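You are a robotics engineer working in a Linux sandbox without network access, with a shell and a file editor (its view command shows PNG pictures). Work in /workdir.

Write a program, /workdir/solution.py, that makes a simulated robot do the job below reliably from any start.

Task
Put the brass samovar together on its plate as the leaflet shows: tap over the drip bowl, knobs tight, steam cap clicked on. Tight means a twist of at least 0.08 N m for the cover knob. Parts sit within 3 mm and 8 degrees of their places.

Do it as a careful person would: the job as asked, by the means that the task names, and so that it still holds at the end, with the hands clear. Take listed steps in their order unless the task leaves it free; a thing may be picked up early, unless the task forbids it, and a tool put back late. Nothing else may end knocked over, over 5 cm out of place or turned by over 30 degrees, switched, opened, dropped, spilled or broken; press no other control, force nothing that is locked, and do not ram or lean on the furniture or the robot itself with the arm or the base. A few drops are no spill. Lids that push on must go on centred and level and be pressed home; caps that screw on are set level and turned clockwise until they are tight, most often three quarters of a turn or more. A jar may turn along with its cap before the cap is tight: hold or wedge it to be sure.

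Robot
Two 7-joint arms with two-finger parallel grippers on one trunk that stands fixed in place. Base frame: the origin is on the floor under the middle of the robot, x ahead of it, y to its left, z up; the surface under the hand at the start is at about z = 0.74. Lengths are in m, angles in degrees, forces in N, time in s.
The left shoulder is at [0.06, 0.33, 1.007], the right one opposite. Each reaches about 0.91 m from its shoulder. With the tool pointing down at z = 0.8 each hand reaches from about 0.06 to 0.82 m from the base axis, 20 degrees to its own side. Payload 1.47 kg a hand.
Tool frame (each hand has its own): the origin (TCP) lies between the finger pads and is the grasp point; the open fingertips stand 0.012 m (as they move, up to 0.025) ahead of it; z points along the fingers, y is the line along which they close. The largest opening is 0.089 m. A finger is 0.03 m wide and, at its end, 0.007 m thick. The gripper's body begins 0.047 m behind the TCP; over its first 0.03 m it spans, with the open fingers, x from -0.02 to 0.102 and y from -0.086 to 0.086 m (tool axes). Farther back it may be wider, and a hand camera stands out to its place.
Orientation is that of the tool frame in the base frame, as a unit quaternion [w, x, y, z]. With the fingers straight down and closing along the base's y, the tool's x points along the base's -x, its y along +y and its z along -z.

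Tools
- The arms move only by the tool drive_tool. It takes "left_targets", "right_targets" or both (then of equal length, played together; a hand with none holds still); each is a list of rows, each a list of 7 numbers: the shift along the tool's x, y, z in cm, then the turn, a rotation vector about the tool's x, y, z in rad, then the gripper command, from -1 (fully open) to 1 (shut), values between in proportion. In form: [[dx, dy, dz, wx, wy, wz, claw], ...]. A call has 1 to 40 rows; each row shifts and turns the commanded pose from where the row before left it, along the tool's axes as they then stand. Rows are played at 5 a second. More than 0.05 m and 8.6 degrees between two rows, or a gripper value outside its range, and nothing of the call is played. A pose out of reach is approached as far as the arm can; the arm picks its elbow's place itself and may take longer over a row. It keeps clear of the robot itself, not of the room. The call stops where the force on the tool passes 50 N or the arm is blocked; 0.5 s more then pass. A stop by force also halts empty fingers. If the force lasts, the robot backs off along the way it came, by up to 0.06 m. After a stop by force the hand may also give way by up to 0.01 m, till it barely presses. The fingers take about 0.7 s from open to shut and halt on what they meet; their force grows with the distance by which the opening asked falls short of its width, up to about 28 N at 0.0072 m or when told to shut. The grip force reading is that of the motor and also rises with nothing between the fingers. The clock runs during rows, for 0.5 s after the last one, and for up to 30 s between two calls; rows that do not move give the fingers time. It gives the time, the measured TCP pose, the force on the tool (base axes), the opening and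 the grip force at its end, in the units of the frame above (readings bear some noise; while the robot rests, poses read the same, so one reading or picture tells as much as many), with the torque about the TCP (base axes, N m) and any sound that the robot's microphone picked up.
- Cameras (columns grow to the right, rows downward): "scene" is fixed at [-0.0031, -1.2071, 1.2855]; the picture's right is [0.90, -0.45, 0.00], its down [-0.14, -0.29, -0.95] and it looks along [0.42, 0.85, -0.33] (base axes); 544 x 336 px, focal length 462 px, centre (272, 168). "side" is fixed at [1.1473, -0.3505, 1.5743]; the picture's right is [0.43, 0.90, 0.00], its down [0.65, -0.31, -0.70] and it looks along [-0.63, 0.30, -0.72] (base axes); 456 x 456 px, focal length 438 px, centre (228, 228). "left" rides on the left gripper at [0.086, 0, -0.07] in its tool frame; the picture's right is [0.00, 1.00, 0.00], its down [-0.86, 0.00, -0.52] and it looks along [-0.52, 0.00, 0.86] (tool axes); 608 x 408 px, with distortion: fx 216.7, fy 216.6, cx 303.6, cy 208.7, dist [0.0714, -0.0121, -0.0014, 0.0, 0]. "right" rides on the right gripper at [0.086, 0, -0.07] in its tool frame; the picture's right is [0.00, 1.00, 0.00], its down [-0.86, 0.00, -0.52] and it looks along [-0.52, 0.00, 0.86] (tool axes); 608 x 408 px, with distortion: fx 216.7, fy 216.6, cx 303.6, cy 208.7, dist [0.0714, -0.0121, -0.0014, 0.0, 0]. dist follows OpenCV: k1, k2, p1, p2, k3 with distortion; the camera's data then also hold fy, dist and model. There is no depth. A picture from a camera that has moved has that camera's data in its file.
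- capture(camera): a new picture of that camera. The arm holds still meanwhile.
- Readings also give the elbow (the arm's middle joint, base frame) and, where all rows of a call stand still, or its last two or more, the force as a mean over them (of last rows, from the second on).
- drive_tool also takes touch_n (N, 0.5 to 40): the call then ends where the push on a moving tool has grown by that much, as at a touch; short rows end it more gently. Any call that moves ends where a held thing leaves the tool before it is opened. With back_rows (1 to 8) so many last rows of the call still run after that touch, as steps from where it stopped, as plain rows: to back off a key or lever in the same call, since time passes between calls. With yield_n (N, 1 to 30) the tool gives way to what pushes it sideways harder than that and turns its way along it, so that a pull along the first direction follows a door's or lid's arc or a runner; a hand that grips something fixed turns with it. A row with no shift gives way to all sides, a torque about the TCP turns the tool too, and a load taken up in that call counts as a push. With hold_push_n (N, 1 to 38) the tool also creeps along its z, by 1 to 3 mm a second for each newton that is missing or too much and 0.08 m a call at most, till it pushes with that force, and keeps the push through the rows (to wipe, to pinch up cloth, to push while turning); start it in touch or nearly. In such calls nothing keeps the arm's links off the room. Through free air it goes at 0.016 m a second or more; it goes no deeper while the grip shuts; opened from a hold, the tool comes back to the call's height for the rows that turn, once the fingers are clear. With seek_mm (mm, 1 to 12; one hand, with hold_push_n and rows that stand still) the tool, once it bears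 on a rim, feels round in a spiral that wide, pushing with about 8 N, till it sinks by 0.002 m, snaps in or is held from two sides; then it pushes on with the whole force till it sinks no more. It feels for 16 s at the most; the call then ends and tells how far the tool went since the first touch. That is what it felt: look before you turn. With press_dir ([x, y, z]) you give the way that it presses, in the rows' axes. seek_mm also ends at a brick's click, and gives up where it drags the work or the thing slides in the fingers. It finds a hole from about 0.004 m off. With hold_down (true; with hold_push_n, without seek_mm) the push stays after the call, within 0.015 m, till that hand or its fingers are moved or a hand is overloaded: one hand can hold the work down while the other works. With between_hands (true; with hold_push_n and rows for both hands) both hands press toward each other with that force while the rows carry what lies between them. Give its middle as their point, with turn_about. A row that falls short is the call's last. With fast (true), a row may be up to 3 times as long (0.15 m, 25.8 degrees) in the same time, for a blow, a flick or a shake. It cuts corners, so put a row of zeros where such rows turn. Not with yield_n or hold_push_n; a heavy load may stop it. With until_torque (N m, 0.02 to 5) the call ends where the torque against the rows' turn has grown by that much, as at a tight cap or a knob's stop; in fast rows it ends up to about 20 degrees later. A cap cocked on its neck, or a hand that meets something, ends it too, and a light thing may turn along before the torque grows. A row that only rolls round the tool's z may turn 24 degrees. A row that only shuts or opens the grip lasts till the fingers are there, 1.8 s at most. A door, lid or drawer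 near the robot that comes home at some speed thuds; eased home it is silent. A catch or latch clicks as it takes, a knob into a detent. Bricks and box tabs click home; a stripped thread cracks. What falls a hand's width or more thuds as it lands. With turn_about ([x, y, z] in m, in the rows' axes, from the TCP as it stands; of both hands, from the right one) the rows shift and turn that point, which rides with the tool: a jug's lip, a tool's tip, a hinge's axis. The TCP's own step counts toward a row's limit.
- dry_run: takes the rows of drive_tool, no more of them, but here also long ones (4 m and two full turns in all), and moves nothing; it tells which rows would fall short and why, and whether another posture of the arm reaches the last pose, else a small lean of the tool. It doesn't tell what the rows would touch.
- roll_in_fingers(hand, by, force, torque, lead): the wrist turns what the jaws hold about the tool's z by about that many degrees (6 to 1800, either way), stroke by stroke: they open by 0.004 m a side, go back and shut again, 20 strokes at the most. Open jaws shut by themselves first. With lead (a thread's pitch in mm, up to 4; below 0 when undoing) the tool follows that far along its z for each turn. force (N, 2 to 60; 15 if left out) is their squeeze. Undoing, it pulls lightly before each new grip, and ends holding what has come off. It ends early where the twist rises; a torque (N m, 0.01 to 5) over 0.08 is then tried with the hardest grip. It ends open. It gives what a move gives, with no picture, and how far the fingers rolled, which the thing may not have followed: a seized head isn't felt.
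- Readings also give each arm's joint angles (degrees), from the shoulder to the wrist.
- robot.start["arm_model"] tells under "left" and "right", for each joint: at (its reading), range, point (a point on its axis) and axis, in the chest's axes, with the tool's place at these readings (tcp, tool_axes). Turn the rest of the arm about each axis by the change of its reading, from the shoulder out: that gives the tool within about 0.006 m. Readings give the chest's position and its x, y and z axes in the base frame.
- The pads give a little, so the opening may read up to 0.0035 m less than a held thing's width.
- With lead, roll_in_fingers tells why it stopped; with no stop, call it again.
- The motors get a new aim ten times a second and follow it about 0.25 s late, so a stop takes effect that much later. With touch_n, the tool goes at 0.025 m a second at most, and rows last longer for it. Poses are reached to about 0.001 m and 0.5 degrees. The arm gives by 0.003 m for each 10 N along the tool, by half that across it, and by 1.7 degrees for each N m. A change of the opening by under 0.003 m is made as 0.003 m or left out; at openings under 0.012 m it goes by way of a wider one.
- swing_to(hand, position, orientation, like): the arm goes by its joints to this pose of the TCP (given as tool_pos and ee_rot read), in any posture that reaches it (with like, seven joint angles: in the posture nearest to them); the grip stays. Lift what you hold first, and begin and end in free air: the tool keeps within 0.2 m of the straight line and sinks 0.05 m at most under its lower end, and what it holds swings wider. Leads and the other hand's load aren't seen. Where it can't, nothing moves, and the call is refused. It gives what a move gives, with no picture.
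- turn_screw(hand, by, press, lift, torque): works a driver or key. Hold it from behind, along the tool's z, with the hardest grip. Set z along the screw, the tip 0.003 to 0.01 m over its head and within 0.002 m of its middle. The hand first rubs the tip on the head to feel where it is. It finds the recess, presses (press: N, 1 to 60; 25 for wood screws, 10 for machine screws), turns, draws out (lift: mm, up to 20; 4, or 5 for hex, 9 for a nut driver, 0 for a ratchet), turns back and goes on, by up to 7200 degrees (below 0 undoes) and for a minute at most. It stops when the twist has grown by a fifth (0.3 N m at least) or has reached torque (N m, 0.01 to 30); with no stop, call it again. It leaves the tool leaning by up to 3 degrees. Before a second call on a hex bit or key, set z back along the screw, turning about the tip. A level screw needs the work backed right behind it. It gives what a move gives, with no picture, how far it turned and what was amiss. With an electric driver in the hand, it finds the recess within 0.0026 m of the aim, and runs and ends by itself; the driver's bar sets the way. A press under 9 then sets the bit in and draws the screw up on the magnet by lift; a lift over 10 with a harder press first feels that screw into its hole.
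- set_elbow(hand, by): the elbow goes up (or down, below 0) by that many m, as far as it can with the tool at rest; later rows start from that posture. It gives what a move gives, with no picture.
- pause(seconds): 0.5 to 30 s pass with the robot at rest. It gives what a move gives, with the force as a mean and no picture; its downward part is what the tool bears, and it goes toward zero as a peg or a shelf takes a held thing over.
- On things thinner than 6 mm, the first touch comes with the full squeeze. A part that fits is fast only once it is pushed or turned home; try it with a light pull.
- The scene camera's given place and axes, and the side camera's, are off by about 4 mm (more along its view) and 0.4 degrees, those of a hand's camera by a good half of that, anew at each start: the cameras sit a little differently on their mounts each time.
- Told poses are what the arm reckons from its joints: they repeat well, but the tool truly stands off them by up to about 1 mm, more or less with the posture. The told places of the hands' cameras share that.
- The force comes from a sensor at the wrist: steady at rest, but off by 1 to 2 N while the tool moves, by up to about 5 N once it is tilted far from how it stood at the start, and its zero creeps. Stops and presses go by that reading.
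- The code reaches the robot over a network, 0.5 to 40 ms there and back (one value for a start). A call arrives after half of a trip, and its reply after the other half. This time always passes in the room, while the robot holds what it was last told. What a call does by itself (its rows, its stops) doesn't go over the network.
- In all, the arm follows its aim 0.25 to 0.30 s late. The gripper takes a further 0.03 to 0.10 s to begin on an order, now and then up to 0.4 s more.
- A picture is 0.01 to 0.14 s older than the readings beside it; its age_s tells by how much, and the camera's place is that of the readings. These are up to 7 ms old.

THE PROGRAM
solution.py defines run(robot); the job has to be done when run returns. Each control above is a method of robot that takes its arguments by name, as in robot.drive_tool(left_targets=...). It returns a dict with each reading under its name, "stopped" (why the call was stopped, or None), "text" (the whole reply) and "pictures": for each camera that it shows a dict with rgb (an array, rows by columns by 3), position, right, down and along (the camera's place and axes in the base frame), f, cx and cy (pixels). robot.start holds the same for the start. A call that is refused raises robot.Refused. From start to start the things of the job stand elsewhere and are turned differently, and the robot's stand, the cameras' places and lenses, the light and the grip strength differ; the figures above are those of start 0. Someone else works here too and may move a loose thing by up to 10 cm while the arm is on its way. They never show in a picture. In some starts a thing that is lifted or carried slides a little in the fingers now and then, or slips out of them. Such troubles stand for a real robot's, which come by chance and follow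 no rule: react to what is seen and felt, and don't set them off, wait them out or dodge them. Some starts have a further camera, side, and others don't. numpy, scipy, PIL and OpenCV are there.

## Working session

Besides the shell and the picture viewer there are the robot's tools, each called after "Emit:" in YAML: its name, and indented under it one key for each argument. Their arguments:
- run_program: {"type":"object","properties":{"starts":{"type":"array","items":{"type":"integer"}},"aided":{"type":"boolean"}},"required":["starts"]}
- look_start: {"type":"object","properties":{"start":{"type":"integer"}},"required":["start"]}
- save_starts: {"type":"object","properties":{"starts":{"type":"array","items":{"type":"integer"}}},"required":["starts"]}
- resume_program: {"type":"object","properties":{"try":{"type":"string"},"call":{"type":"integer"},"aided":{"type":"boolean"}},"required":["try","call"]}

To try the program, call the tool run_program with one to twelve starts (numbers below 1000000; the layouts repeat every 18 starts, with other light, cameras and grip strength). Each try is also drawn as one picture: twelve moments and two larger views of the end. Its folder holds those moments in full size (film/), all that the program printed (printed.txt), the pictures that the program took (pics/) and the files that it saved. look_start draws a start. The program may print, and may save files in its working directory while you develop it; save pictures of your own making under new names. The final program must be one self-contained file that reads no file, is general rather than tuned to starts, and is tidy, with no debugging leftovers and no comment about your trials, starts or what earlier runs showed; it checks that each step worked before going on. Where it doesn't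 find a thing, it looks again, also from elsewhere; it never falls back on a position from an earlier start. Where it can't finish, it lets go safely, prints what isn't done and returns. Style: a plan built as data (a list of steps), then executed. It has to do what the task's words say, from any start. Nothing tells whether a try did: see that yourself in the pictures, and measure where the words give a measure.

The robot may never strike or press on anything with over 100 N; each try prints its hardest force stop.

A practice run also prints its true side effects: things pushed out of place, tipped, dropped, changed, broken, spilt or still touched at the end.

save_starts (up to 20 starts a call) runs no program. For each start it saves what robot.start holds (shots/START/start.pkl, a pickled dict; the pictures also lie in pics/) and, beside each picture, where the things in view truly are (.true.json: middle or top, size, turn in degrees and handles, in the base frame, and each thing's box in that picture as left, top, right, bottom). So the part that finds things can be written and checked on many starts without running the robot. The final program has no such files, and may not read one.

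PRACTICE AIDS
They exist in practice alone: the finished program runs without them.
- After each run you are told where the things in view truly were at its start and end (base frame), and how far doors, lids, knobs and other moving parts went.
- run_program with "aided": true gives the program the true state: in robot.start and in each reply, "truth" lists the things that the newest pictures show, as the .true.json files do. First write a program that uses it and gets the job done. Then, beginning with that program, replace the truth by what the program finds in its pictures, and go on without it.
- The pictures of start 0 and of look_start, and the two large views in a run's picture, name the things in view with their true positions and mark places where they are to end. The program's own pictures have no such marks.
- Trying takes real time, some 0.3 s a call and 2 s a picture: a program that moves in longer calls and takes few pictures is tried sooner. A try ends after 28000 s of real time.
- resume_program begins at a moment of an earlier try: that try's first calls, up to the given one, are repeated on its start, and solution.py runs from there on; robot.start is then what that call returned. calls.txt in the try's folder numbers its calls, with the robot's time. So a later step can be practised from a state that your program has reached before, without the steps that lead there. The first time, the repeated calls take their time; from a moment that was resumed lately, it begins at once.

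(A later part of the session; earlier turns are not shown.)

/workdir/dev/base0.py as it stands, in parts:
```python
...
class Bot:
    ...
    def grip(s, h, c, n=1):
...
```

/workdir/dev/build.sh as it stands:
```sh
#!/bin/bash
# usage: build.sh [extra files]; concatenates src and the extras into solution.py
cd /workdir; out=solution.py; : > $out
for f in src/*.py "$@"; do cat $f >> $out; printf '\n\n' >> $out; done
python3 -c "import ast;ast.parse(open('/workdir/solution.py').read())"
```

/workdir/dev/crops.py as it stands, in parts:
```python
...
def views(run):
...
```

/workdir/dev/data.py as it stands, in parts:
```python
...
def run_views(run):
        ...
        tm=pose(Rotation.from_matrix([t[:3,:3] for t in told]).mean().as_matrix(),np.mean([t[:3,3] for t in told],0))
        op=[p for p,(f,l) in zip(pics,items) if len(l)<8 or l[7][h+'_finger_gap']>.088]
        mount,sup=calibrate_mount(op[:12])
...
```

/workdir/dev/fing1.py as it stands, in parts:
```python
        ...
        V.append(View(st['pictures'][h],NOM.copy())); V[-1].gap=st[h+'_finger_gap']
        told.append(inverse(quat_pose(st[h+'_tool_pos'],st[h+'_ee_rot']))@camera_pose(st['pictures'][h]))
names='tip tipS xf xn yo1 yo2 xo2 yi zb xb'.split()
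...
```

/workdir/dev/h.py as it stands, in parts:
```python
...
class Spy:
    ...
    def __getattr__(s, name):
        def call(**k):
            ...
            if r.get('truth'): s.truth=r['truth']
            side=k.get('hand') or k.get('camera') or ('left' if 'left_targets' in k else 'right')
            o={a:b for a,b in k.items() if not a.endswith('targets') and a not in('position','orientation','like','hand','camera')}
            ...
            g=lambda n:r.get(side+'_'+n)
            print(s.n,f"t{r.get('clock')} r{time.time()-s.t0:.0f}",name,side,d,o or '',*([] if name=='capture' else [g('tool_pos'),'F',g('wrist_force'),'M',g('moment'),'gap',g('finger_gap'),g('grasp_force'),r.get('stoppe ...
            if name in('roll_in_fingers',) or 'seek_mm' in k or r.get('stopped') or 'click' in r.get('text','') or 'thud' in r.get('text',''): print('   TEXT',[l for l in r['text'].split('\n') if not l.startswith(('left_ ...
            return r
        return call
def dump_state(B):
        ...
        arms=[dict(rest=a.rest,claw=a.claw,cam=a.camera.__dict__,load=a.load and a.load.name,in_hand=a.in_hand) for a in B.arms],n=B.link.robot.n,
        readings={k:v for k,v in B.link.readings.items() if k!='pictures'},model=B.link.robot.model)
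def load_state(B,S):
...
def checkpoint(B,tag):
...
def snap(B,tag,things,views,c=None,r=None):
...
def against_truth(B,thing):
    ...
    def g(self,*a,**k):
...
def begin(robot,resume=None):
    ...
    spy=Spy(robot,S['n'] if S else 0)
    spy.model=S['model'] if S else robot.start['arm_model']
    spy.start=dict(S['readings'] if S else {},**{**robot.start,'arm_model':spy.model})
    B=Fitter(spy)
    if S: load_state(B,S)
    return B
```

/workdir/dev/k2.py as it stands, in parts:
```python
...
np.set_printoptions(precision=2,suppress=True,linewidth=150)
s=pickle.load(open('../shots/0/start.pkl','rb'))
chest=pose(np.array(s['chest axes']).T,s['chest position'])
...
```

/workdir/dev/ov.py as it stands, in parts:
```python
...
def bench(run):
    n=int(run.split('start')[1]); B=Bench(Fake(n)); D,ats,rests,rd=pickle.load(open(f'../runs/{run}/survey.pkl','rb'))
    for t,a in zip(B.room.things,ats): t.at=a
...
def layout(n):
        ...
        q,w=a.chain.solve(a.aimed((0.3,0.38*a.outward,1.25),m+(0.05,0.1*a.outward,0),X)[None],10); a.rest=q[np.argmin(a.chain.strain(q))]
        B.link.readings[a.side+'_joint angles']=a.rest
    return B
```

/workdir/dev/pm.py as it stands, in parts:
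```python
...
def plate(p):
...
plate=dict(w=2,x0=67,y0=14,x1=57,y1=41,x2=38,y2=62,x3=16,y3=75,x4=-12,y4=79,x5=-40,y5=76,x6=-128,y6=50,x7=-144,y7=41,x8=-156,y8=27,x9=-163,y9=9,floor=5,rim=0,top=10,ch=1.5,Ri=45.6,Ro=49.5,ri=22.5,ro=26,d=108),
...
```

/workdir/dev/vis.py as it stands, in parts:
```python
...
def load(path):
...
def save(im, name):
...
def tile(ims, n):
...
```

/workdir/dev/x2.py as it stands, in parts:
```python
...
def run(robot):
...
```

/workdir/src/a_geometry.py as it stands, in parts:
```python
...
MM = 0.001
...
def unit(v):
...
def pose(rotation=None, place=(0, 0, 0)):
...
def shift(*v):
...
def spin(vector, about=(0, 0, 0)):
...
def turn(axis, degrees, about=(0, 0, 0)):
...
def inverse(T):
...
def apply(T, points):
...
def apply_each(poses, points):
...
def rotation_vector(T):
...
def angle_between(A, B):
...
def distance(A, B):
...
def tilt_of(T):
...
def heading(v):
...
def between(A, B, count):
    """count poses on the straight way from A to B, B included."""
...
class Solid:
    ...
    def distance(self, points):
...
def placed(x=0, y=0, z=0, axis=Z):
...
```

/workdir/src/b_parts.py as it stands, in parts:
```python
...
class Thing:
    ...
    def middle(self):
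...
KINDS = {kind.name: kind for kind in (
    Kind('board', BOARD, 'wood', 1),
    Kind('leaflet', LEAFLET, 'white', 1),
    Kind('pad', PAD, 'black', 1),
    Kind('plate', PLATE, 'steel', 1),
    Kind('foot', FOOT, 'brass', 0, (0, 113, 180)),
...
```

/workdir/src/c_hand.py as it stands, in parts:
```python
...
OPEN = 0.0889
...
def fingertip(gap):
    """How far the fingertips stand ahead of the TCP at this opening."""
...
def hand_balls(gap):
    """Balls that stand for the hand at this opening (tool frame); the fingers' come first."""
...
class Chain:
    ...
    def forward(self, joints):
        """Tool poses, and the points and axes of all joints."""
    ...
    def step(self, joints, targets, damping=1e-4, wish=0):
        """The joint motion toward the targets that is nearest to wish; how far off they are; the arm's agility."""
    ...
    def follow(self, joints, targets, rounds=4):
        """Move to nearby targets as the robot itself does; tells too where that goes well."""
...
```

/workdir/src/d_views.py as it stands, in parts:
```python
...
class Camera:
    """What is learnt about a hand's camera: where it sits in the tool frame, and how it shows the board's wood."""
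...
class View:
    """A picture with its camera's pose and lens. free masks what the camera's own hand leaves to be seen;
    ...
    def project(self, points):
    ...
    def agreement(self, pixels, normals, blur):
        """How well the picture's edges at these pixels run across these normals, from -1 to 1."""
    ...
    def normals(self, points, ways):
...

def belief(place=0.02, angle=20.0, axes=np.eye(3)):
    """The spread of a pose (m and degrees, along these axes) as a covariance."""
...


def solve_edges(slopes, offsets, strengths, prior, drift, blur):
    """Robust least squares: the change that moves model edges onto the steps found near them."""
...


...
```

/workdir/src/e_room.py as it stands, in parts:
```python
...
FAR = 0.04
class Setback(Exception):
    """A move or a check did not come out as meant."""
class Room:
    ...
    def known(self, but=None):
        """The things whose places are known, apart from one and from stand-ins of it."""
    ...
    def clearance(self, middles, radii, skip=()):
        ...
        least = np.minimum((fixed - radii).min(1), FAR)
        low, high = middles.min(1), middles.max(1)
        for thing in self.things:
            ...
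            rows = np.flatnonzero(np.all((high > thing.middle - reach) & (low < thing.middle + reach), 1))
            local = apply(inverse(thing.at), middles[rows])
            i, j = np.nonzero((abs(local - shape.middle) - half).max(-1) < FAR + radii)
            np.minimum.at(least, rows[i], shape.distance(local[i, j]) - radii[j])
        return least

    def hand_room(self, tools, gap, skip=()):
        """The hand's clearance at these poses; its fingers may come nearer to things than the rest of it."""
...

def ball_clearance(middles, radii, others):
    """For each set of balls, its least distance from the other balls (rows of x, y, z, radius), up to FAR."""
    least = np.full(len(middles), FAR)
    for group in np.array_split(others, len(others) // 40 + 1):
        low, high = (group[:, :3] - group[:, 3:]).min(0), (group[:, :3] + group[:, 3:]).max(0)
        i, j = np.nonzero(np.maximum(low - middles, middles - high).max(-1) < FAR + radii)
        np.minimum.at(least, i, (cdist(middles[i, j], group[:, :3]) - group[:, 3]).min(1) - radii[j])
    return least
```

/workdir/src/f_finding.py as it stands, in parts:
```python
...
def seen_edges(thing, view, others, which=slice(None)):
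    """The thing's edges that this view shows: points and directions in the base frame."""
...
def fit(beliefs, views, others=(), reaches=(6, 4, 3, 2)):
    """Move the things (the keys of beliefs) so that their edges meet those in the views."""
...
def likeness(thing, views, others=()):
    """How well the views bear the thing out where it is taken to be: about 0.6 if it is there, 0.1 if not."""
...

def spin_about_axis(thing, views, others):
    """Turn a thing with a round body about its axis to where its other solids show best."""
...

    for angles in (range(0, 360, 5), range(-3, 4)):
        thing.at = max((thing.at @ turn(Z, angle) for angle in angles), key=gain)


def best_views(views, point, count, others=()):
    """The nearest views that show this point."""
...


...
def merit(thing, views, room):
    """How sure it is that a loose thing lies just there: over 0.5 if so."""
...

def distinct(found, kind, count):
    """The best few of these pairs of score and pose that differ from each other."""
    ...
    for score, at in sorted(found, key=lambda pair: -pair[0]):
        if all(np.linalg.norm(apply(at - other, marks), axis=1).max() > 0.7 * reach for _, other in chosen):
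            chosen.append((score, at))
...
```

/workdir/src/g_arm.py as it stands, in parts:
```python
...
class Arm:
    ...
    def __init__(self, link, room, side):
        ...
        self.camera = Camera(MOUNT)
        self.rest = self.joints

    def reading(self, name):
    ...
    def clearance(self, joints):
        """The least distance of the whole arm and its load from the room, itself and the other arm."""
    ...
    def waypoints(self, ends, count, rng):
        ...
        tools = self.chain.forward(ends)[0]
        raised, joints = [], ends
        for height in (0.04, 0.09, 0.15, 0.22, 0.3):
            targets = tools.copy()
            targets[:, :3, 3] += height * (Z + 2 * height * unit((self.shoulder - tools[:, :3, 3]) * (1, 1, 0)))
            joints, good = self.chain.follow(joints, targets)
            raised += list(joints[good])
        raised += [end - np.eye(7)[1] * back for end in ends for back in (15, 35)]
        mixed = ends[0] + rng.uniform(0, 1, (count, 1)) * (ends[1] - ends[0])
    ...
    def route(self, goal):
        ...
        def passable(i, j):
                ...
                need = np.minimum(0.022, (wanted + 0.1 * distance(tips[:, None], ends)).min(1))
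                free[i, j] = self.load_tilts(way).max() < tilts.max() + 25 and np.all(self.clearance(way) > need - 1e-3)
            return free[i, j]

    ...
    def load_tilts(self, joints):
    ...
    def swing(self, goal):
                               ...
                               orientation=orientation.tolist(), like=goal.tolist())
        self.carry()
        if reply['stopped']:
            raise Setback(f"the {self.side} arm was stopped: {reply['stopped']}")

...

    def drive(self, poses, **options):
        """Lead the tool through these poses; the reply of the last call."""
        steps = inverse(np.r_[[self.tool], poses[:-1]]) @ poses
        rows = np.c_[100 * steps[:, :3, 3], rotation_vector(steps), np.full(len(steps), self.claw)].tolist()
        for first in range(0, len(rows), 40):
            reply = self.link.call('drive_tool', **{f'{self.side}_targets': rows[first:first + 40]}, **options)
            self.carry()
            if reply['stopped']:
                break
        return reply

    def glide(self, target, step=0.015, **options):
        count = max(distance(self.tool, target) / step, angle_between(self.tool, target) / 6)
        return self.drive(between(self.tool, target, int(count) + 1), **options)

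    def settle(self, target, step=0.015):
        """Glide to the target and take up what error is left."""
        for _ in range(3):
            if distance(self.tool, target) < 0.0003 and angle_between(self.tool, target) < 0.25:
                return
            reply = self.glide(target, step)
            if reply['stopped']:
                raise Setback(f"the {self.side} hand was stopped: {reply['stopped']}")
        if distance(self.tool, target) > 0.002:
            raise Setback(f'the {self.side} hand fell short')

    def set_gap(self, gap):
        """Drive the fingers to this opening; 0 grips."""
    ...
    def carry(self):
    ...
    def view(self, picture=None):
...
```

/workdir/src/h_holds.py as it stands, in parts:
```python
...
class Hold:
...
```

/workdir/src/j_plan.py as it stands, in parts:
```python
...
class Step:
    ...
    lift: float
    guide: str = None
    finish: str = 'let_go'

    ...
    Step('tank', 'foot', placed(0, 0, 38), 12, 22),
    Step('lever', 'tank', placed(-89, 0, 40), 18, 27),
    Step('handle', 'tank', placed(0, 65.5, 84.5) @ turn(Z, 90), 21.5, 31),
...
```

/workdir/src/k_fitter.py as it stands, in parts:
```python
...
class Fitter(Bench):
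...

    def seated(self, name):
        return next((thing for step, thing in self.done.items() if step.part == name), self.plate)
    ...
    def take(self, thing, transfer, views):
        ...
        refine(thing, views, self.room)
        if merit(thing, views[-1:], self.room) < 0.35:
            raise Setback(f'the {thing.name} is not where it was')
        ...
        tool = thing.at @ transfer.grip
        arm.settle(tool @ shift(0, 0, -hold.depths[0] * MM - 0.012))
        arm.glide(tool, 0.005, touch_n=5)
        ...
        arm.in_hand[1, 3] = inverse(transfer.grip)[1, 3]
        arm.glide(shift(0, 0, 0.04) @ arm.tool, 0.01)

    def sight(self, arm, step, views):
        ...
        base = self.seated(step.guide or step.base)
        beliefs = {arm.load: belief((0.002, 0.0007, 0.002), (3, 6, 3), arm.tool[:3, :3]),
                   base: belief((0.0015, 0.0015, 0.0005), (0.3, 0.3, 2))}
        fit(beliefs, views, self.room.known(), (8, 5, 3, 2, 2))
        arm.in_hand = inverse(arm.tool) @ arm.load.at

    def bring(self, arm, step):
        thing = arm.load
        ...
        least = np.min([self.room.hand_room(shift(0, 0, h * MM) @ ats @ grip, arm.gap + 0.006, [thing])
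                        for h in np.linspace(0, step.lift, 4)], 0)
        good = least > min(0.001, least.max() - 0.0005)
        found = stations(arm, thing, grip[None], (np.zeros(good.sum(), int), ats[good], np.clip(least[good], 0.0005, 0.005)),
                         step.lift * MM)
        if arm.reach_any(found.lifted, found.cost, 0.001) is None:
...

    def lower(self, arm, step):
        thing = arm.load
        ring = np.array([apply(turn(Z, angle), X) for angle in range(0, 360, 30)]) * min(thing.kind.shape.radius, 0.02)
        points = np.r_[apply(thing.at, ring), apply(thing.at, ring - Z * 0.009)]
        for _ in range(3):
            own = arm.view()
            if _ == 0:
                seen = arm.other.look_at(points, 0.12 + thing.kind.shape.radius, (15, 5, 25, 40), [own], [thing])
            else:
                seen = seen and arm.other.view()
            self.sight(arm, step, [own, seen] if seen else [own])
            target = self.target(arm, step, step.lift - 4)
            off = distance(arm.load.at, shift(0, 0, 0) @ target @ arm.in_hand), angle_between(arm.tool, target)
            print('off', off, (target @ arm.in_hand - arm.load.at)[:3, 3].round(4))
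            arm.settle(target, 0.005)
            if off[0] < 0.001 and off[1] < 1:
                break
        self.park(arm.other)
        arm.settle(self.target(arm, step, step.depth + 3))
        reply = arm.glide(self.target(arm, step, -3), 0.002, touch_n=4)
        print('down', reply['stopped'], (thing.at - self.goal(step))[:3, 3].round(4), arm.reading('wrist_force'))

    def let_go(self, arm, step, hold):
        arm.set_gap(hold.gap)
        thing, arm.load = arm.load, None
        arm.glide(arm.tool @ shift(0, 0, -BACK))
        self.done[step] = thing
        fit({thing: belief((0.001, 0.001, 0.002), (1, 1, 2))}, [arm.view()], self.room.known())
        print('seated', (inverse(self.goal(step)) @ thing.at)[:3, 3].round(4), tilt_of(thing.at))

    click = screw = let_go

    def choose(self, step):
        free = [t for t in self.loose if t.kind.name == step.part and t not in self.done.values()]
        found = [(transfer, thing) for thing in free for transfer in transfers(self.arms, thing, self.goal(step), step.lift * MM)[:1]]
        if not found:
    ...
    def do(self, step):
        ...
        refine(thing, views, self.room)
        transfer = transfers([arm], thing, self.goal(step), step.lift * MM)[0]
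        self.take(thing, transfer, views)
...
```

```bash
cd /workdir/dev; cat > off.py <<'E'
from ov import *
exec(compile(open('/workdir/dev/h.py').read(),'/workdir/dev/h.py','exec'))
class Kin:
    """kinematic stand-in for the robot"""
    Refused=KeyError
    def __init__(s,readings,model,n=0):
        s.base=pickle.load(open('../shots/0/start.pkl','rb')); s.start=dict(s.base,**readings); s.start['arm_model']=model; s.model=model; s.r=dict(s.start,stopped=None); s.n=n; s.t=0; s.calls=0; s.B=None
    def arm(s,h): return s.B.arms[h=='right']
    def put(s,h,q):
        T=s.arm(h).chain.forward(q[None])[0][0]; s.r=dict(s.r); s.r[h+'_joint angles']=q; s.r[h+'_tool_pos']=T[:3,3]; s.r[h+'_ee_rot']=Rotation.from_matrix(T[:3,:3]).as_quat(scalar_first=True); s.calls+=1; return s.r
    def swing_to(s,hand,position,orientation,like):
        s.t+=.6+abs(np.array(like)-s.r[hand+'_joint angles']).max()/50; return s.put(hand,np.array(like))
    def drive_tool(s,**k):
        h='left' if 'left_targets' in k else 'right'; a=s.arm(h); q=np.array(s.r[h+'_joint angles']); T=a.chain.forward(q[None])[0][0]
        for r in k[h+'_targets']:
            T=T@pose(spin(r[3:6])[:3,:3],np.array(r[:3])/100); q,g=a.chain.follow(q[None],T[None]); q=q[0]; s.t+=.2
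            if not g[0]: s.bad=getattr(s,'bad',0)+1
        s.t+=.5; s.r=dict(s.r); s.r[h+'_finger_gap']=max(OPEN*(1-r[6])/2,getattr(s,'width',0) if r[6]>.99 else 0); return s.put(h,q)
    def capture(s,camera): s.pics=getattr(s,'pics',0)+1; return s.base
def restore(path):
    S=pickle.load(open('../runs/'+path,'rb')); V=None
    if isinstance(S,tuple): S,names,V=S
    k=Kin(S['readings'],S['model'],S['n']); B=k.B=Fitter(k); load_state(B,S)
    if V is None: return B
    out=[]
    for d in V:
        v=View.__new__(View); v.__dict__.update(d); del v.__dict__['bustle']; v.camera=Camera(**d['camera']); v.fingers=[Thing('finger',KINDS['pad'],f) for f in d['fingers']]; out.append(v)
    N={t.name:t for t in B.room.things}
    return B,[N[n] for n in names],out
E
cat > tmp.py <<'E'
from off import *
import cProfile,pstats
B,(thing,base),V=restore('009_start8/dbg/094_sight_bowl.pkl'); L,R=B.arms
B.link.readings=B.link.robot.put('left',L.rest)
for t in B.room.known(): t.kind.shape.table
ring = np.array([apply(turn(Z, angle), X) for angle in range(0, 360, 30)]) * min(thing.kind.shape.radius, 0.02)
points = np.r_[apply(thing.at, ring), apply(thing.at, ring - Z * 0.009)]
cProfile.run("v=L.look_at(points, 0.12 + thing.kind.shape.radius, (15, 5, 25, 40), [V[0]], [thing])",'prof.out')
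pstats.Stats('prof.out').sort_stats('cumtime').print_stats(16)
E
python3 tmp.py | cut -c1-150
```

```text
Sun Dec 27 11:13:50 2026    prof.out

         4620986 function calls (4620444 primitive calls) in 29.283 seconds

   Ordered by: cumulative time
   List reduced from 336 to 16 due to restriction <16>

   ncalls  tottime  percall  cumtime  percall filename:lineno(function)
        1    0.000    0.000   29.283   29.283 {built-in method builtins.exec}
        1    0.000    0.000   29.283   29.283 <string>:1(<module>)
        1    0.005    0.005   29.283   29.283 /workdir/src/g_arm.py:247(look_at)
        1    0.000    0.000   28.633   28.633 /workdir/src/g_arm.py:166(reach_any)
        3    0.078    0.026   28.511    9.504 /workdir/src/g_arm.py:108(route)
      422    0.001    0.000   28.015    0.066 {built-in method builtins.all}
     1244    0.003    0.000   28.015    0.023 /workdir/src/g_arm.py:138(<genexpr>)
      822    0.015    0.000   28.012    0.034 /workdir/src/g_arm.py:116(passable)
      603    0.010    0.000   27.933    0.046 /workdir/src/g_arm.py:79(clearance)
     1809    5.286    0.003   23.251    0.013 /workdir/src/e_room.py:64(ball_clearance)
   241448   16.684    0.000   16.684    0.000 {method 'reduce' of 'numpy.ufunc' objects}
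   108681    0.048    0.000   14.853    0.000 {method 'max' of 'numpy.ndarray' objects}
     1206    0.714    0.001    3.614    0.003 /workdir/src/e_room.py:35(clearance)
      603    0.060    0.000    3.378    0.006 /workdir/src/g_arm.py:69(limb_clearance)
    70904    0.030    0.000    1.786    0.000 {method 'min' of 'numpy.ndarray' objects}
```

```bash
cd /workdir/dev; python3 - <<'E'
from vis import *
import glob
save(tile([np.array(Image.open(f)) for f in ['../runs/009_start8/dbg/'+n+'.png' for n in ('055_sight_foot','065_sight_foot','094_sight_bowl','104_sight_bowl','136_sight_tank','146_sight_tank')]],2),'a')
E
```

```text
(no output)
```

View /workdir/v/a.png

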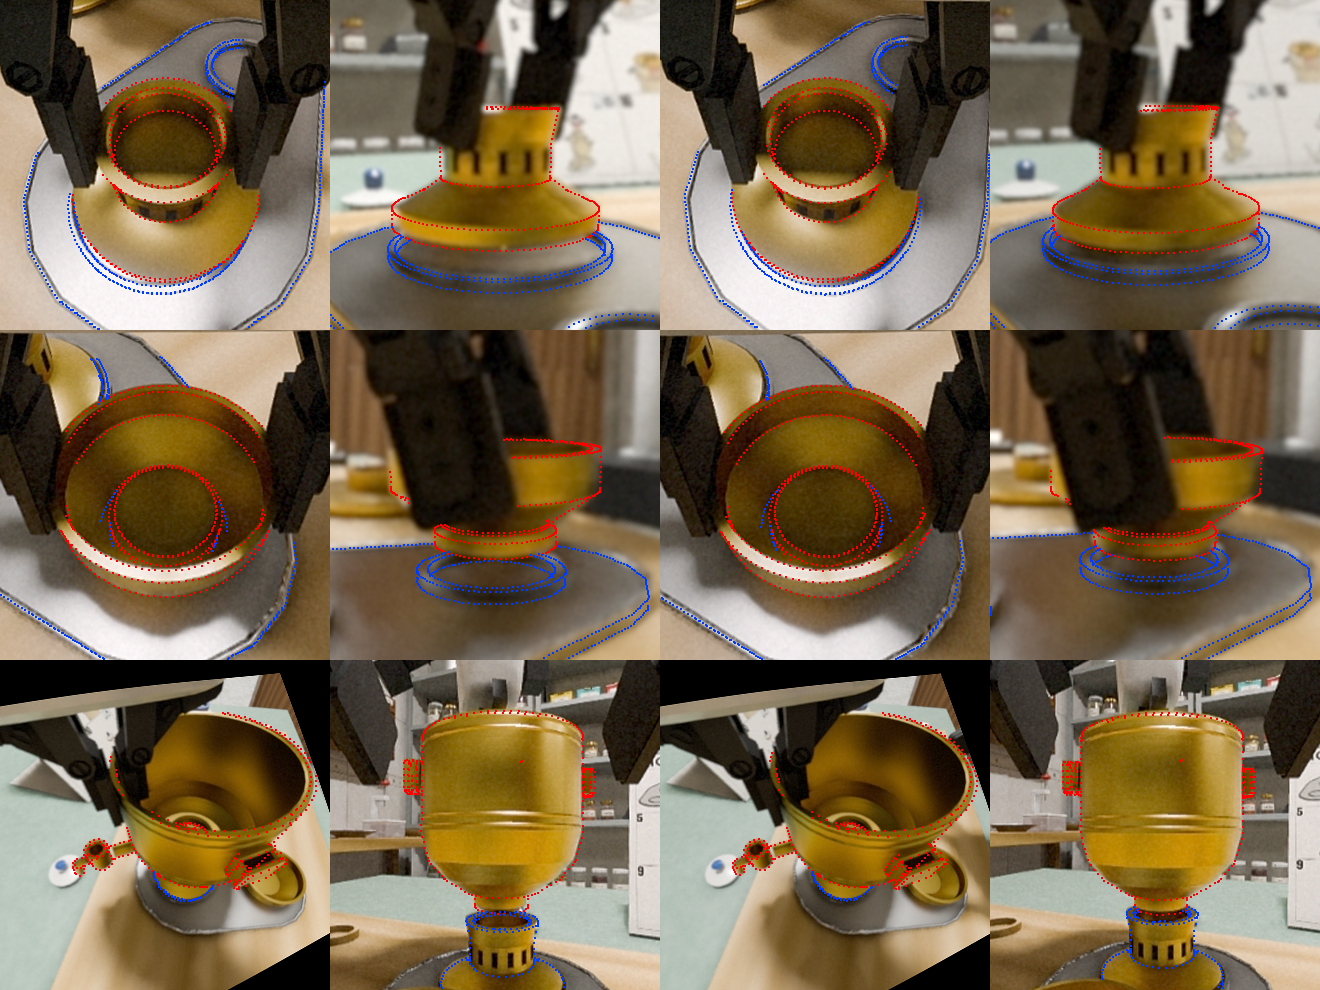

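```bash
cd /workdir/runs; stat -c '%y %n' 008_start*/survey.pkl 008_start*/film.png | sort | cut -c12-19,36-; nproc; free -m
```

```text
00:00:00 008_start10/film.png
00:00:00 008_start11/film.png
00:00:00 008_start15/film.png
00:00:00 008_start16/film.png
00:00:00 008_start3/film.png
00:00:00 008_start4/film.png
00:00:00 008_start6/film.png
00:00:00 008_start7/film.png
00:00:00 008_start8/film.png
00:00:00 008_start9/film.png
10:32:40 008_start9/survey.pkl
10:32:42 008_start16/survey.pkl
10:32:43 008_start4/survey.pkl
10:32:45 008_start7/survey.pkl
10:33:09 008_start11/survey.pkl
10:33:11 008_start10/survey.pkl
10:33:13 008_start8/survey.pkl
10:33:16 008_start3/survey.pkl
10:33:39 008_start15/survey.pkl
10:33:40 008_start6/survey.pkl
2
               total        used        free      shared  buff/cache   available
Mem:            3984         328        3538          13         338        3656
Swap:              0           0           0
```

```bash
cd /workdir; python3 - <<'E'
def sub(p,a,b):
    s=open(p).read(); assert a in s,(p,a); open(p,'w').write(s.replace(a,b))
s=open('src/e_room.py').read()
s=s[:s.index('def ball_clearance')]+'''def ball_clearance(middles, radii, others):
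    """For each set of balls, its least distance from the other balls (rows of x, y, z, radius), up to FAR."""
    least = np.full(len(middles), FAR)
    centres = middles.mean(1)
    spans = np.sqrt(np.einsum('nkj->nk', (middles - centres[:, None]) ** 2).max(1)) + radii.max()
    near = cdist(centres, others[:, :3]) - others[:, 3] < spans[:, None] + FAR
    for row in np.flatnonzero(near.any(1)):
        balls = others[near[row]]
        least[row] = min(((cdist(middles[row], balls[:, :3]) - balls[:, 3]).min(1) - radii).min(), FAR)
    return least
'''
open('src/e_room.py','w').write(s)
sub('src/e_room.py','''            local = apply(inverse(thing.at), middles[rows])
            i, j = np.nonzero((abs(local - shape.middle) - half).max(-1) < FAR + radii)
            np.minimum.at(least, rows[i], shape.distance(local[i, j]) - radii[j])
''','''            if len(rows):
                local = apply(inverse(thing.at), middles[rows])
                i, j = np.nonzero(np.maximum.reduce(list((abs(local - shape.middle) - half).T)).T < FAR + radii)
                np.minimum.at(least, rows[i], shape.distance(local[i, j]) - radii[j])
''')
sub('src/e_room.py',"low, high = middles.min(1), middles.max(1)","low, high = (np.stack([pick(axis, 1) for axis in (x, y, z)], 1) for pick in (np.min, np.max))")
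sub('src/g_arm.py','''        raised, joints = [], ends
        for height in (0.04, 0.09, 0.15, 0.22, 0.3):
            targets = tools.copy()
            targets[:, :3, 3] += height * (Z + 2 * height * unit((self.shoulder - tools[:, :3, 3]) * (1, 1, 0)))
            joints, good = self.chain.follow(joints, targets)
            raised += list(joints[good])
''','''        home, back = unit((self.shoulder - tools[:, :3, 3]) * (1, 1, 0)), -tools[:, :3, 2]
        raised = []
        for start, bend in ((Z, home), (back, Z), (unit(Y * self.outward + Z), home)):
            joints = ends
            for length in (0.04, 0.09, 0.15, 0.22, 0.3):
                targets = tools.copy()
                targets[:, :3, 3] += length * (start + 2 * length * bend)
                joints, good = self.chain.follow(joints, targets)
                raised += list(joints[good])
''')
sub('src/g_arm.py','''                free[i, j] = self.load_tilts(way).max() < tilts.max() + 25 and np.all(self.clearance(way) > need - 1e-3)
''','''                free[i, j] = self.load_tilts(way).max() < tilts.max() + 25 and all(
                    np.all(self.clearance(way[part]) > need[part] - 1e-3) for part in (slice(1, None, 4), slice(None)))
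''')
sub('src/g_arm.py',"""        self.rest = self.joints
""","""        self.rest, self.aim = self.joints, self.tool
""")
sub('src/g_arm.py',"""        self.carry()
        if reply['stopped']:
            raise Setback(f"the {self.side} arm was stopped""","""        self.aim = tools[-1]
        self.carry()
        if reply['stopped']:
            raise Setback(f"the {self.side} arm was stopped""")
s=open('src/g_arm.py').read()
a=s.index('    def drive(self'); b=s.index('    def set_gap')
s=s[:a]+'''    def drive(self, poses, **options):
        """Lead the tool through these poses; why it was stopped, if it was."""
        if distance(self.aim, self.tool) > 0.0025 or angle_between(self.aim, self.tool) > 2:
            self.aim = self.tool
        for first in range(0, len(poses), 40):
            way = np.r_[[self.aim], poses[first:first + 40]]
            steps = inverse(way[:-1]) @ way[1:]
            rows = np.c_[100 * steps[:, :3, 3], rotation_vector(steps), np.full(len(steps), self.claw)].tolist()
            stopped = self.link.call('drive_tool', **{f'{self.side}_targets': rows}, **options)['stopped']
            self.aim = way[-1]
            self.carry()
            if stopped:
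                fine = np.concatenate([between(a, b, 20) for a, b in zip(way, way[1:])])
                self.aim = fine[np.argmin(distance(fine, self.tool) + angle_between(fine, self.tool) * MM)]
                return stopped
        return None

    def glide(self, target, step=0.015, **options):
        count = max(distance(self.tool, target) / step, angle_between(self.tool, target) / 6)
        return self.drive(between(self.aim, target, int(count) + 1), **options)

    def move(self, target, step=0.015):
        """Glide to a target through what should be free air."""
        if self.glide(target, step) or distance(self.tool, target) > 0.003:
            raise Setback(f'the {self.side} hand did not get where it was sent')

'''+s[b:]
open('src/g_arm.py','w').write(s)
s=open('src/k_fitter.py').read()
s=s.replace('arm.settle(','arm.move(')
a=s.index('    def lower(self'); b=s.index('    click = screw')
s=s[:a]+'''    def lower(self, arm, step):
        thing = arm.load
        ring = np.array([apply(turn(Z, angle), X) for angle in range(0, 360, 30)]) * min(thing.kind.shape.radius, 0.02)
        points = np.r_[apply(thing.at, ring), apply(thing.at, ring - Z * 0.009)]
        own = arm.view()
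        seen = arm.other.look_at(points, 0.11 + thing.kind.shape.radius, (20, 10, 30, 45), [own], [thing])
        for _ in range(3):
            self.sight(arm, step, [own, seen] if seen else [own])
            target = self.target(arm, step, step.lift)
            off = np.linalg.norm((target @ arm.in_hand - arm.load.at)[:2, 3]), angle_between(arm.tool, target)
            print('off', np.round(off, 4), (target @ arm.in_hand - arm.load.at)[:3, 3].round(4))
            if off[0] < 0.003 and off[1] < 2.5:
                break
            arm.move(target, 0.005)
            own, seen = arm.view(), seen and arm.other.view()
        self.park(arm.other)
        arm.drive(np.r_[between(arm.aim, target, 2), between(target, self.target(arm, step, step.depth + 3), step.lift // 15 + 1)])
        stopped = arm.glide(self.target(arm, step, -3), 0.002, touch_n=3)
        print('down', bool(stopped), (thing.at - self.goal(step))[:3, 3].round(4), arm.reading('wrist_force'))

    def let_go(self, arm, step, hold):
        arm.set_gap(hold.gap)
        thing, arm.load = arm.load, None
        arm.move(arm.aim @ shift(0, 0, -BACK))
        self.done[step] = thing
        self.check(step, thing, [arm.view()])

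    def check(self, step, thing, views):
        fit({thing: belief((0.001, 0.001, 0.002), (1, 1, 2))}, views, self.room.known())
        thing.at = nearest_alike(thing.kind, thing.at, self.goal(step))
        print('seated', (inverse(self.goal(step)) @ thing.at)[:3, 3].round(4), tilt_of(thing.at))

'''+s[b:]
s=s.replace("""                   base: belief((0.0015, 0.0015, 0.0005), (0.3, 0.3, 2))}""","""                   base: belief(0.0002, 0.02) if base is self.plate else belief((0.0015, 0.0015, 0.0005), (0.3, 0.3, 2))}""")
s=s.replace("""        if merit(thing, views[-1:], self.room) < 0.35:""","""        self.trace('take', [thing], views)
        print('merit', [round(merit(thing, [v], self.room), 2) for v in views], [round(likeness(thing, [v], self.room.known()), 2) for v in views])
        if merit(thing, views[-1:], self.room) < 0.1:""")
s=s.replace("arm.glide(shift(0, 0, 0.04) @ arm.tool, 0.01)","arm.move(shift(0, 0, 0.04) @ arm.aim, 0.01)")
s=s.replace("""        arm.in_hand = inverse(arm.tool) @ arm.load.at
""","""        arm.in_hand = inverse(arm.tool) @ arm.load.at
        self.trace('sight', [arm.load, base], views)
""")
s=s.replace("""        thing.at = nearest_alike(thing.kind, thing.at, self.goal(step))
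""","""        thing.at = nearest_alike(thing.kind, thing.at, self.goal(step))
        self.trace('check', [thing], views)
""")
s=s.replace("""    def seated(self, name):""","""    def trace(self, *_):
        pass

    def seated(self, name):""")
open('src/k_fitter.py','w').write(s)
sub('dev/h.py',"""    B=Fitter(spy)
""","""    B=Fitter(spy)
    def trace(tag,things,views):
        snap(B,tag+'_'+things[0].kind.name,things,views)
        if spy.truth:
            for t in things: print('    ',tag,t.name,against_truth(B,t))
    B.trace=trace
""")
sub('dev/h.py',"print('   TEXT',[l for l in r['text'].split('\\n') if not l.startswith(('left_','right_','chest','clock'))]","print('   TEXT',[l for l in r['text'].split('\\n') if not l.startswith(('left_','right_','chest','clock','left joints','right joints','stopped in row'))]")
sub('dev/h.py',"r.get('stopped') or '',","(r.get('stopped') or '').split(';')[0],")
E
cat > dev/x1.py <<'E'
RESUME='009_start8/state_117.pkl'
STEPS=range(2,8)
def run(robot):
    B=begin(robot,RESUME)
    if not RESUME: B.survey()
    for s,t in B.done.items(): t.at=nearest_alike(t.kind,t.at,B.goal(s))
    B.plate.at=pickle.load(open('/workdir/runs/009_start8/state_38.pkl','rb'))['things']['plate']
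    for k in STEPS:
        checkpoint(B,f'step {k} {PLAN[k].part}')
        try: B.do(PLAN[k])
        except Exception: traceback.print_exc(file=sys.stdout); break
    checkpoint(B,'end')
E
cd dev; python3 tmp.py | cut -c1-150 | head -24; cd ..; dev/build.sh dev/h.py dev/x1.py
```

```text
Sun Dec 27 11:15:22 2026    prof.out

         2764319 function calls (2763164 primitive calls) in 8.060 seconds

   Ordered by: cumulative time
   List reduced from 340 to 16 due to restriction <16>

   ncalls  tottime  percall  cumtime  percall filename:lineno(function)
        1    0.000    0.000    8.060    8.060 {built-in method builtins.exec}
        1    0.000    0.000    8.060    8.060 <string>:1(<module>)
        1    0.005    0.005    8.059    8.059 /workdir/src/g_arm.py:252(look_at)
        1    0.000    0.000    7.385    7.385 /workdir/src/g_arm.py:171(reach_any)
        3    0.059    0.020    7.236    2.412 /workdir/src/g_arm.py:111(route)
 1035/423    0.001    0.000    6.820    0.016 {built-in method builtins.all}
     1235    0.001    0.000    6.820    0.006 /workdir/src/g_arm.py:142(<genexpr>)
      812    0.010    0.000    6.819    0.008 /workdir/src/g_arm.py:119(passable)
      815    0.008    0.000    6.700    0.008 /workdir/src/g_arm.py:79(clearance)
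     1414    0.004    0.000    6.483    0.005 /workdir/src/g_arm.py:124(<genexpr>)
     2445    1.044    0.000    4.686    0.002 /workdir/src/e_room.py:65(ball_clearance)
    25723    3.032    0.000    3.032    0.000 {built-in method scipy.spatial._distance_pybind.cdist_euclidean}
     1630    0.446    0.000    1.244    0.001 /workdir/src/e_room.py:35(clearance)
      815    0.038    0.000    1.113    0.001 /workdir/src/g_arm.py:69(limb_clearance)
     3509    0.261    0.000    0.735    0.000 /workdir/src/c_hand.py:62(forward)
```

Emit:
resume_program:
  try: "009_start8"
  call: 117
  aided: true

```text
start 8: the program ran to its end; ended at 254 s after 26 calls; force stops 0; side effects: none; picture: runs/011_start8/film.png
truly, at the start (base frame, m): keyhole plate middle [0.583, 0.03, 0.757], turned -90.0 degrees; samovar foot middle [0.463, 0.181, 0.777], turned 75.0 degrees; drip bowl middle [0.47, 0.305, 0.769], turned -90.0 degrees; samovar tank middle [0.73, 0.242, 0.814], turned -36.0 degrees; tap lever middle [0.636, 0.436, 0.777], turned 100.0 degrees; fire tube middle [0.629, 0.553, 0.76], turned 0.0 degrees; tank cover middle [0.495, -0.155, 0.763], turned -90.0 degrees; side handle middle [0.484, 0.458, 0.757], turned 22.0 degrees; side handle middle [0.475, -0.386, 0.757], turned 62.0 degrees; chimney crown middle [0.618, -0.154, 0.77], turned 149.0 degrees; little teapot middle [0.653, -0.36, 0.786], turned 143.0 degrees; little teapot top middle [0.801, 0.065, 0.755], turned -108.0 degrees; cover knob middle [0.698, -0.235, 0.762], turned 144.0 degrees; cover knob middle [0.594, -0.227, 0.762], turned 15.0 degrees; steam cap middle [0.463, -0.24, 0.76], turned -2.0 degrees; samovar parts board middle [0.58, 0.03, 0.756], turned -90.0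 degrees
truly, at the end (base frame, m): keyhole plate middle [0.583, 0.03, 0.757], turned -90.0 degrees; samovar foot middle [0.63, 0.03, 0.781], turned 61.0 degrees; drip bowl middle [0.52, 0.03, 0.773], turned -27.0 degrees; samovar tank middle [0.603, 0.028, 0.857], turned -85.0 degrees; tap lever middle [0.636, 0.436, 0.777], turned 100.0 degrees; fire tube middle [0.629, 0.553, 0.76], turned 0.0 degrees; tank cover middle [0.495, -0.155, 0.763], turned -90.0 degrees; side handle middle [0.484, 0.458, 0.757], turned 22.0 degrees; side handle middle [0.475, -0.386, 0.757], turned 62.0 degrees; chimney crown middle [0.618, -0.154, 0.77], turned 149.0 degrees; little teapot middle [0.653, -0.36, 0.786], turned 143.0 degrees; little teapot top middle [0.801, 0.065, 0.755], turned -108.0 degrees; cover knob middle [0.696, -0.232, 0.763], turned 118.0 degrees; cover knob middle [0.597, -0.226, 0.763], turned 27.0 degrees; steam cap middle [0.465, -0.24, 0.76], turned -11.0 degrees; samovar parts board middle [0.58, 0.03, 0.756], turned -90.0 degrees
== step 2 tank at call 117 clock 206.8 real 0
     take tank 1 true-mine [ 0.  -0.3 -0.2] tilt 0/0.2 yaw 54.0/54.2
merit [np.float64(0.85), np.float64(0.65)] [np.float64(0.73), np.float64(0.62)]
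     sight tank 1 true-mine [ 1.4 -2.7  0.2] tilt 0/0.9 yaw 3.0/-1.1
     sight foot 1 true-mine [ 0.6 -1.2  0.2] tilt 0/0.1 yaw 151.0/0.7
off [0.0031 2.0514] [-0.003   0.0007 -0.0008]
     sight tank 1 true-mine [ 0.1 -2.6  0.1] tilt 1/1.4 yaw 5.0/0.9
     sight foot 1 true-mine [ 0.2 -1.   0.2] tilt 0/0.1 yaw 151.0/0.7
off [0.0014 1.3517] [ 0.0013 -0.0005  0.0001]
down True [ 0.0003 -0.0003  0.0008] [ 0.4  0.5 -2.8]
     check tank 1 true-mine [ 0.5 -1.9  0.7] tilt 0/0.2 yaw 5.0/1.6
seated [ 0.0008 -0.0006 -0.    ] 0.19160187346222093
== step 3 lever at call 143 clock 254.2 real 62
Traceback (most recent call last):
  File "solution.py", line 1841, in run
    try: B.do(PLAN[k])
         ~~~~^^^^^^^^^
  File "solution.py", line 1739, in do
    transfer, thing = self.choose(step)
                      ~~~~~~~~~~~^^^^^^
  File "solution.py", line 1735, in choose
    raise Setback(f'no way to take the {step.part}')
<run_path>.Setback: no way to take the lever
== end at call 143 clock 254.2 real 62
```

```bash
cd /workdir/dev; cat > show.py <<'E'
import sys,glob
from vis import *
run=sys.argv[1]; fs=[f for p in sys.argv[2:] for f in sorted(glob.glob(f'/workdir/runs/{run}*/dbg/*{p}*.png'))]
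print([f.split('/')[-1][:-4] for f in fs])
ims=[]
for f in fs:
    im=np.array(Image.open(f)); 
    for k in range(im.shape[1]//im.shape[0]):
        p=im[:,k*im.shape[0]:(k+1)*im.shape[0]].copy(); cv2.putText(p,f.split('/')[-1][:-4],(3,14),0,.5,(255,255,255),1); ims.append(p)
save(tile(ims[:12],4),'a')
E
python3 show.py 011 tank; cat > tmp.py <<'E'
from off import *
B=restore('011_start8/state_143.pkl'); st=PLAN[3]; t=[t for t in B.loose if t.kind.name=='lever'][0]; goal=B.goal(st)
h=HOLDS['lever'][0]; g,c=h.grips(t.kind); r=roomy_grips(B.room,t,goal,g,h,st.lift*MM); print(len(g),r[0],r[2].round(4)); print(tilt_of(t.at),t.at[:3,3],goal[:3,3])
tk=B.seated('tank')
for k in range(len(g)):
    if abs(g[k][:3,0]@(g[k][:3,3]-np.array(h.centre)*MM))<1e-4 and g[k][1,3]>=-1e-6:
        tool=goal@g[k]; hb=hand_balls(0.012); d=tk.kind.shape.distance(apply(inverse(tk.at)@tool,hb[:,:3]))-hb[:,3]
        print(round(180-tilt_of(tool)),g[k][:3,3].round(3),B.room.hand_room(tool[None],h.gap,[t]).round(4),d.argmin(),d.min().round(4))
E
python3 tmp.py
```

```text
['125_take_tank', '134_sight_tank', '137_sight_tank', '143_check_tank']
107 [  6   6   8   8   9   9  10  10  12  12  17  17  20  20  90  90  93  93
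  94  94  96  96  97  97  98  98  99  99 101 101 102 102 103 103 104 104
 105 105 106 106] [0.0014 0.0014 0.0022 0.0022 0.0016 0.0016 0.0027 0.0027 0.0021 0.0021
 0.0014 0.0015 0.0019 0.0019 0.0015 0.0014 0.0019 0.0019 0.0014 0.0014
 0.0022 0.0022 0.0016 0.0016 0.0027 0.0027 0.0021 0.0021 0.002  0.002
 0.002  0.002  0.0028 0.0028 0.0028 0.0028 0.0034 0.0033 0.0034 0.0033]
0.08108773553199135 [0.63653373 0.43624564 0.75190127] [0.54168309 0.02812494 0.83376502]
90 [0.    0.022 0.039] [-0.0012] 6 0.0063
90 [0.    0.025 0.039] [-0.0012] 6 0.0063
90 [0.    0.027 0.039] [-0.0012] 6 0.0063
75 [0.    0.021 0.045] [0.0015] 165 0.0045
75 [0.    0.024 0.045] [0.0023] 165 0.0069
75 [0.    0.026 0.046] [0.0029] 87 0.0076
60 [0.    0.019 0.05 ] [-0.0003] 165 -0.0009
60 [0.    0.021 0.051] [0.0004] 165 0.0012
60 [0.    0.023 0.052] [0.0009] 165 0.0026
45 [0.    0.015 0.054] [-0.003] 165 -0.0089
45 [0.    0.017 0.056] [-0.0022] 165 -0.0066
45 [0.    0.019 0.058] [-0.0017] 165 -0.005
30 [0.    0.011 0.058] [-0.0019] 164 -0.0056
30 [0.    0.012 0.06 ] [-0.001] 164 -0.003
30 [0.    0.013 0.062] [-0.0005] 163 -0.0015
15 [0.    0.006 0.06 ] [-0.0014] 163 -0.0041
15 [0.    0.006 0.063] [-0.0005] 163 -0.0014
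15 [0.    0.007 0.065] [0.0001] 163 0.0003
0 [0.    0.    0.061] [-0.0009] 163 -0.0027
0 [0.    0.    0.064] [-0.] 163 -0.0001
0 [0.    0.    0.066] [0.0006] 163 0.0018
```

View /workdir/v/a.png

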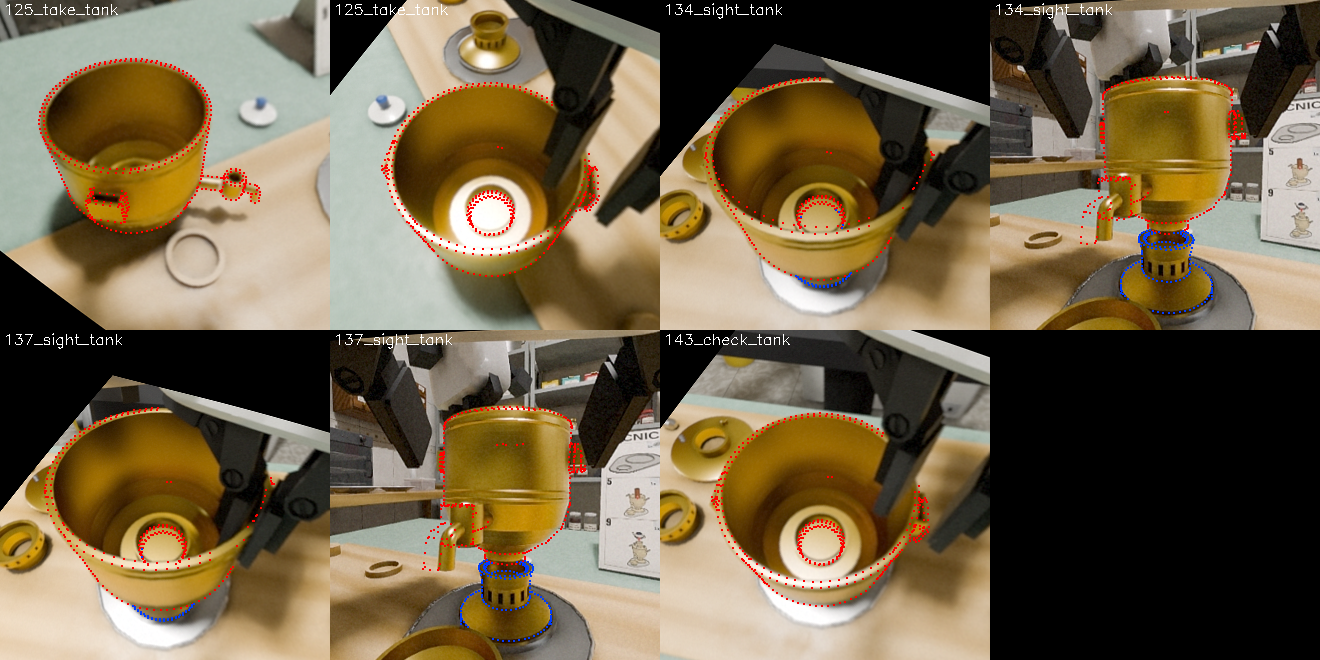

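```bash
cd /workdir; cat > dev/ed.py <<'E'
def sub(p,a,b,n=1):
    p='/workdir/'+p; s=open(p).read(); assert a in s,(p,a); assert n==0 or s.count(a)==n,(p,a,s.count(a)); open(p,'w').write(s.replace(a,b))
def between_marks(p,a,b,new):
    p='/workdir/'+p; s=open(p).read(); i=s.index(a); j=s.index(b,i) if b else len(s); open(p,'w').write(s[:i]+new+s[j:])
E
cd dev; python3 - <<'E'
from ed import *
between_marks('src/d_views.py','def belief(','def solve_edges','''def belief(place=0.02, angle=20.0, axes=np.eye(3), lever=(0, 0, 0)):
    """The spread of a pose (m and degrees, along these axes) as a covariance; lever leads from the pivot to its middle."""
    spread, carry = np.zeros((6, 6)), np.eye(6)
    spread[:3, :3] = axes * np.square(place) @ axes.T
    spread[3:, 3:] = axes * np.square(np.radians(angle)) @ axes.T
    carry[:3, 3:] = np.cross(np.eye(3), lever).T
    return carry @ spread @ carry.T


''')
sub('src/f_finding.py','''def spin_about_axis(thing, views, others):''','''def spin_about_axis(thing, views, others, scope=180):''')
sub('src/f_finding.py','''(range(0, 360, 5), range(-3, 4))''','''(range(-scope, scope + 1, 4), range(-2, 3))''')
sub('src/f_finding.py','''def best_views(''','''def track(thing, spread, views, others):
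    """Find a thing again that may have moved by about this much; its likeness."""
    rng = np.random.default_rng(2)
    moves = rng.multivariate_normal(np.zeros(6), spread, 1500) * rng.uniform(0.2, 1.8, (1500, 1))
    poses = np.tile(np.eye(4), (len(moves), 1, 1))
    poses[:, :3, :3] = Rotation.from_rotvec(moves[:, 3:]).as_matrix()
    poses[:, :3, 3] = moves[:, :3] + thing.middle - poses[:, :3, :3] @ thing.middle
    scores = np.zeros(len(moves))
    for view in views:
        points, ways = seen_edges(thing, view, others)
        some = slice(None, None, len(points) // 120 + 1)
        pixels = view.project(apply_each(poses, points[some]))
        scores += view.agreement(pixels, view.normals(points[some], ways[some])[1], 2).sum(1)
    found = distinct(list(zip(scores, poses @ thing.at)), thing.kind, 3, 0.004)
    trials = [Thing(thing.name, thing.kind, at) for at in (thing.at, *[at for _, at in found])]
    for trial in trials:
        fit({trial: spread / 2}, views, others, (6, 4, 2))
    best = np.argmax([likeness(trial, views, others) + 0.02 * (trial is trials[0]) for trial in trials])
    thing.at = trials[best].at
    if thing.kind.body:
        spin_about_axis(thing, views, others, 12)
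    return likeness(thing, views, others)


def best_views(''')
sub('src/f_finding.py','def distinct(found, kind, count):','def distinct(found, kind, count, apart=None):')
sub('src/f_finding.py','.max() > 0.7 * reach for','.max() > (apart or 0.7 * reach) for')
sub('src/j_plan.py',"    guide: str = None\n","    short: float = 0\n    guide: str = None\n")
sub('src/j_plan.py',"placed(-89, 0, 40), 18, 27)","placed(-89, 0, 40), 18, 27, short=5)")
sub('src/k_fitter.py',"transfers(self.arms, thing, self.goal(step), step.lift * MM)[:1]]","self.transfers(self.arms, thing, step)[:1]]")
sub('src/k_fitter.py',"transfers([arm], thing, self.goal(step), step.lift * MM)[0]","self.transfers([arm], thing, step)[0]")
sub('src/k_fitter.py',"    def choose(self","""    def transfers(self, arms, thing, step):
        return transfers(arms, thing, shift(0, 0, step.short * MM) @ self.goal(step), (step.lift - step.short) * MM)

    def choose(self""")
sub('src/k_fitter.py',"np.linspace(0, step.lift, 4)","np.linspace(step.short, step.lift, 4)")
sub('src/k_fitter.py',"""        found = stations(arm, thing, grip[None], (np.zeros(good.sum(), int), ats[good], np.clip(least[good], 0.0005, 0.005)),
                         step.lift * MM)""","""        roomy = np.zeros(good.sum(), int), shift(0, 0, step.short * MM) @ ats[good], np.clip(least[good], 0.0005, 0.005)
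        found = stations(arm, thing, grip[None], roomy, (step.lift - step.short) * MM)""")
sub('src/k_fitter.py',"self.target(arm, step, -3)","self.target(arm, step, step.short or -3)")
between_marks('src/k_fitter.py',"        beliefs = {arm.load","        arm.in_hand = inverse(arm.tool) @ arm.load.at","""        thing, others = arm.load, self.room.known()
        held = belief((0.002, 0.0006, 0.002), (3, 6, 3), arm.tool[:3, :3], thing.middle - apply(arm.tool, Z * (fingertip(arm.gap) - 0.007)))
        print('like', round(track(thing, held, views, others), 2))
        if base.kind.body:
            spin_about_axis(base, views, others, 4)
        stands = belief(0.0002, 0.02) if base is self.plate else belief((0.0015, 0.0015, 0.0005), (0.3, 0.3, 2))
        fit({thing: held, base: stands}, views, others, (5, 3, 2, 2))
""")
E
cat > tmp.py <<'E'
from off import *
B,(thing,base),V=restore('011_start8/dbg/134_sight_tank.pkl'); L,R=B.arms
L.in_hand=pickle.load(open('../runs/011_start8/dbg/134_sight_tank.pkl','rb'))[0]['arms'][0]['in_hand']
t0=time.time(); B.sight(L,PLAN[2],V); print(time.time()-t0,thing.middle,heading(thing.at[:3,0]),tilt_of(thing.at))
t0=time.time(); B.sight(L,PLAN[2],V); print(time.time()-t0,thing.middle,heading(thing.at[:3,0]),tilt_of(thing.at))
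E
python3 tmp.py; cd ..; sed -i "/B.plate.at=pickle/!b" dev/x1.py; dev/build.sh dev/h.py dev/x1.py
```

```text
like 0.47
2.3307342529296875 [0.60506383 0.02760996 0.87932043] 7.1366751917918725 0.660208035717458
like 0.51
0.6479892730712891 [0.60493795 0.02954867 0.87926619] 3.4005419009867 0.634557756320562
```

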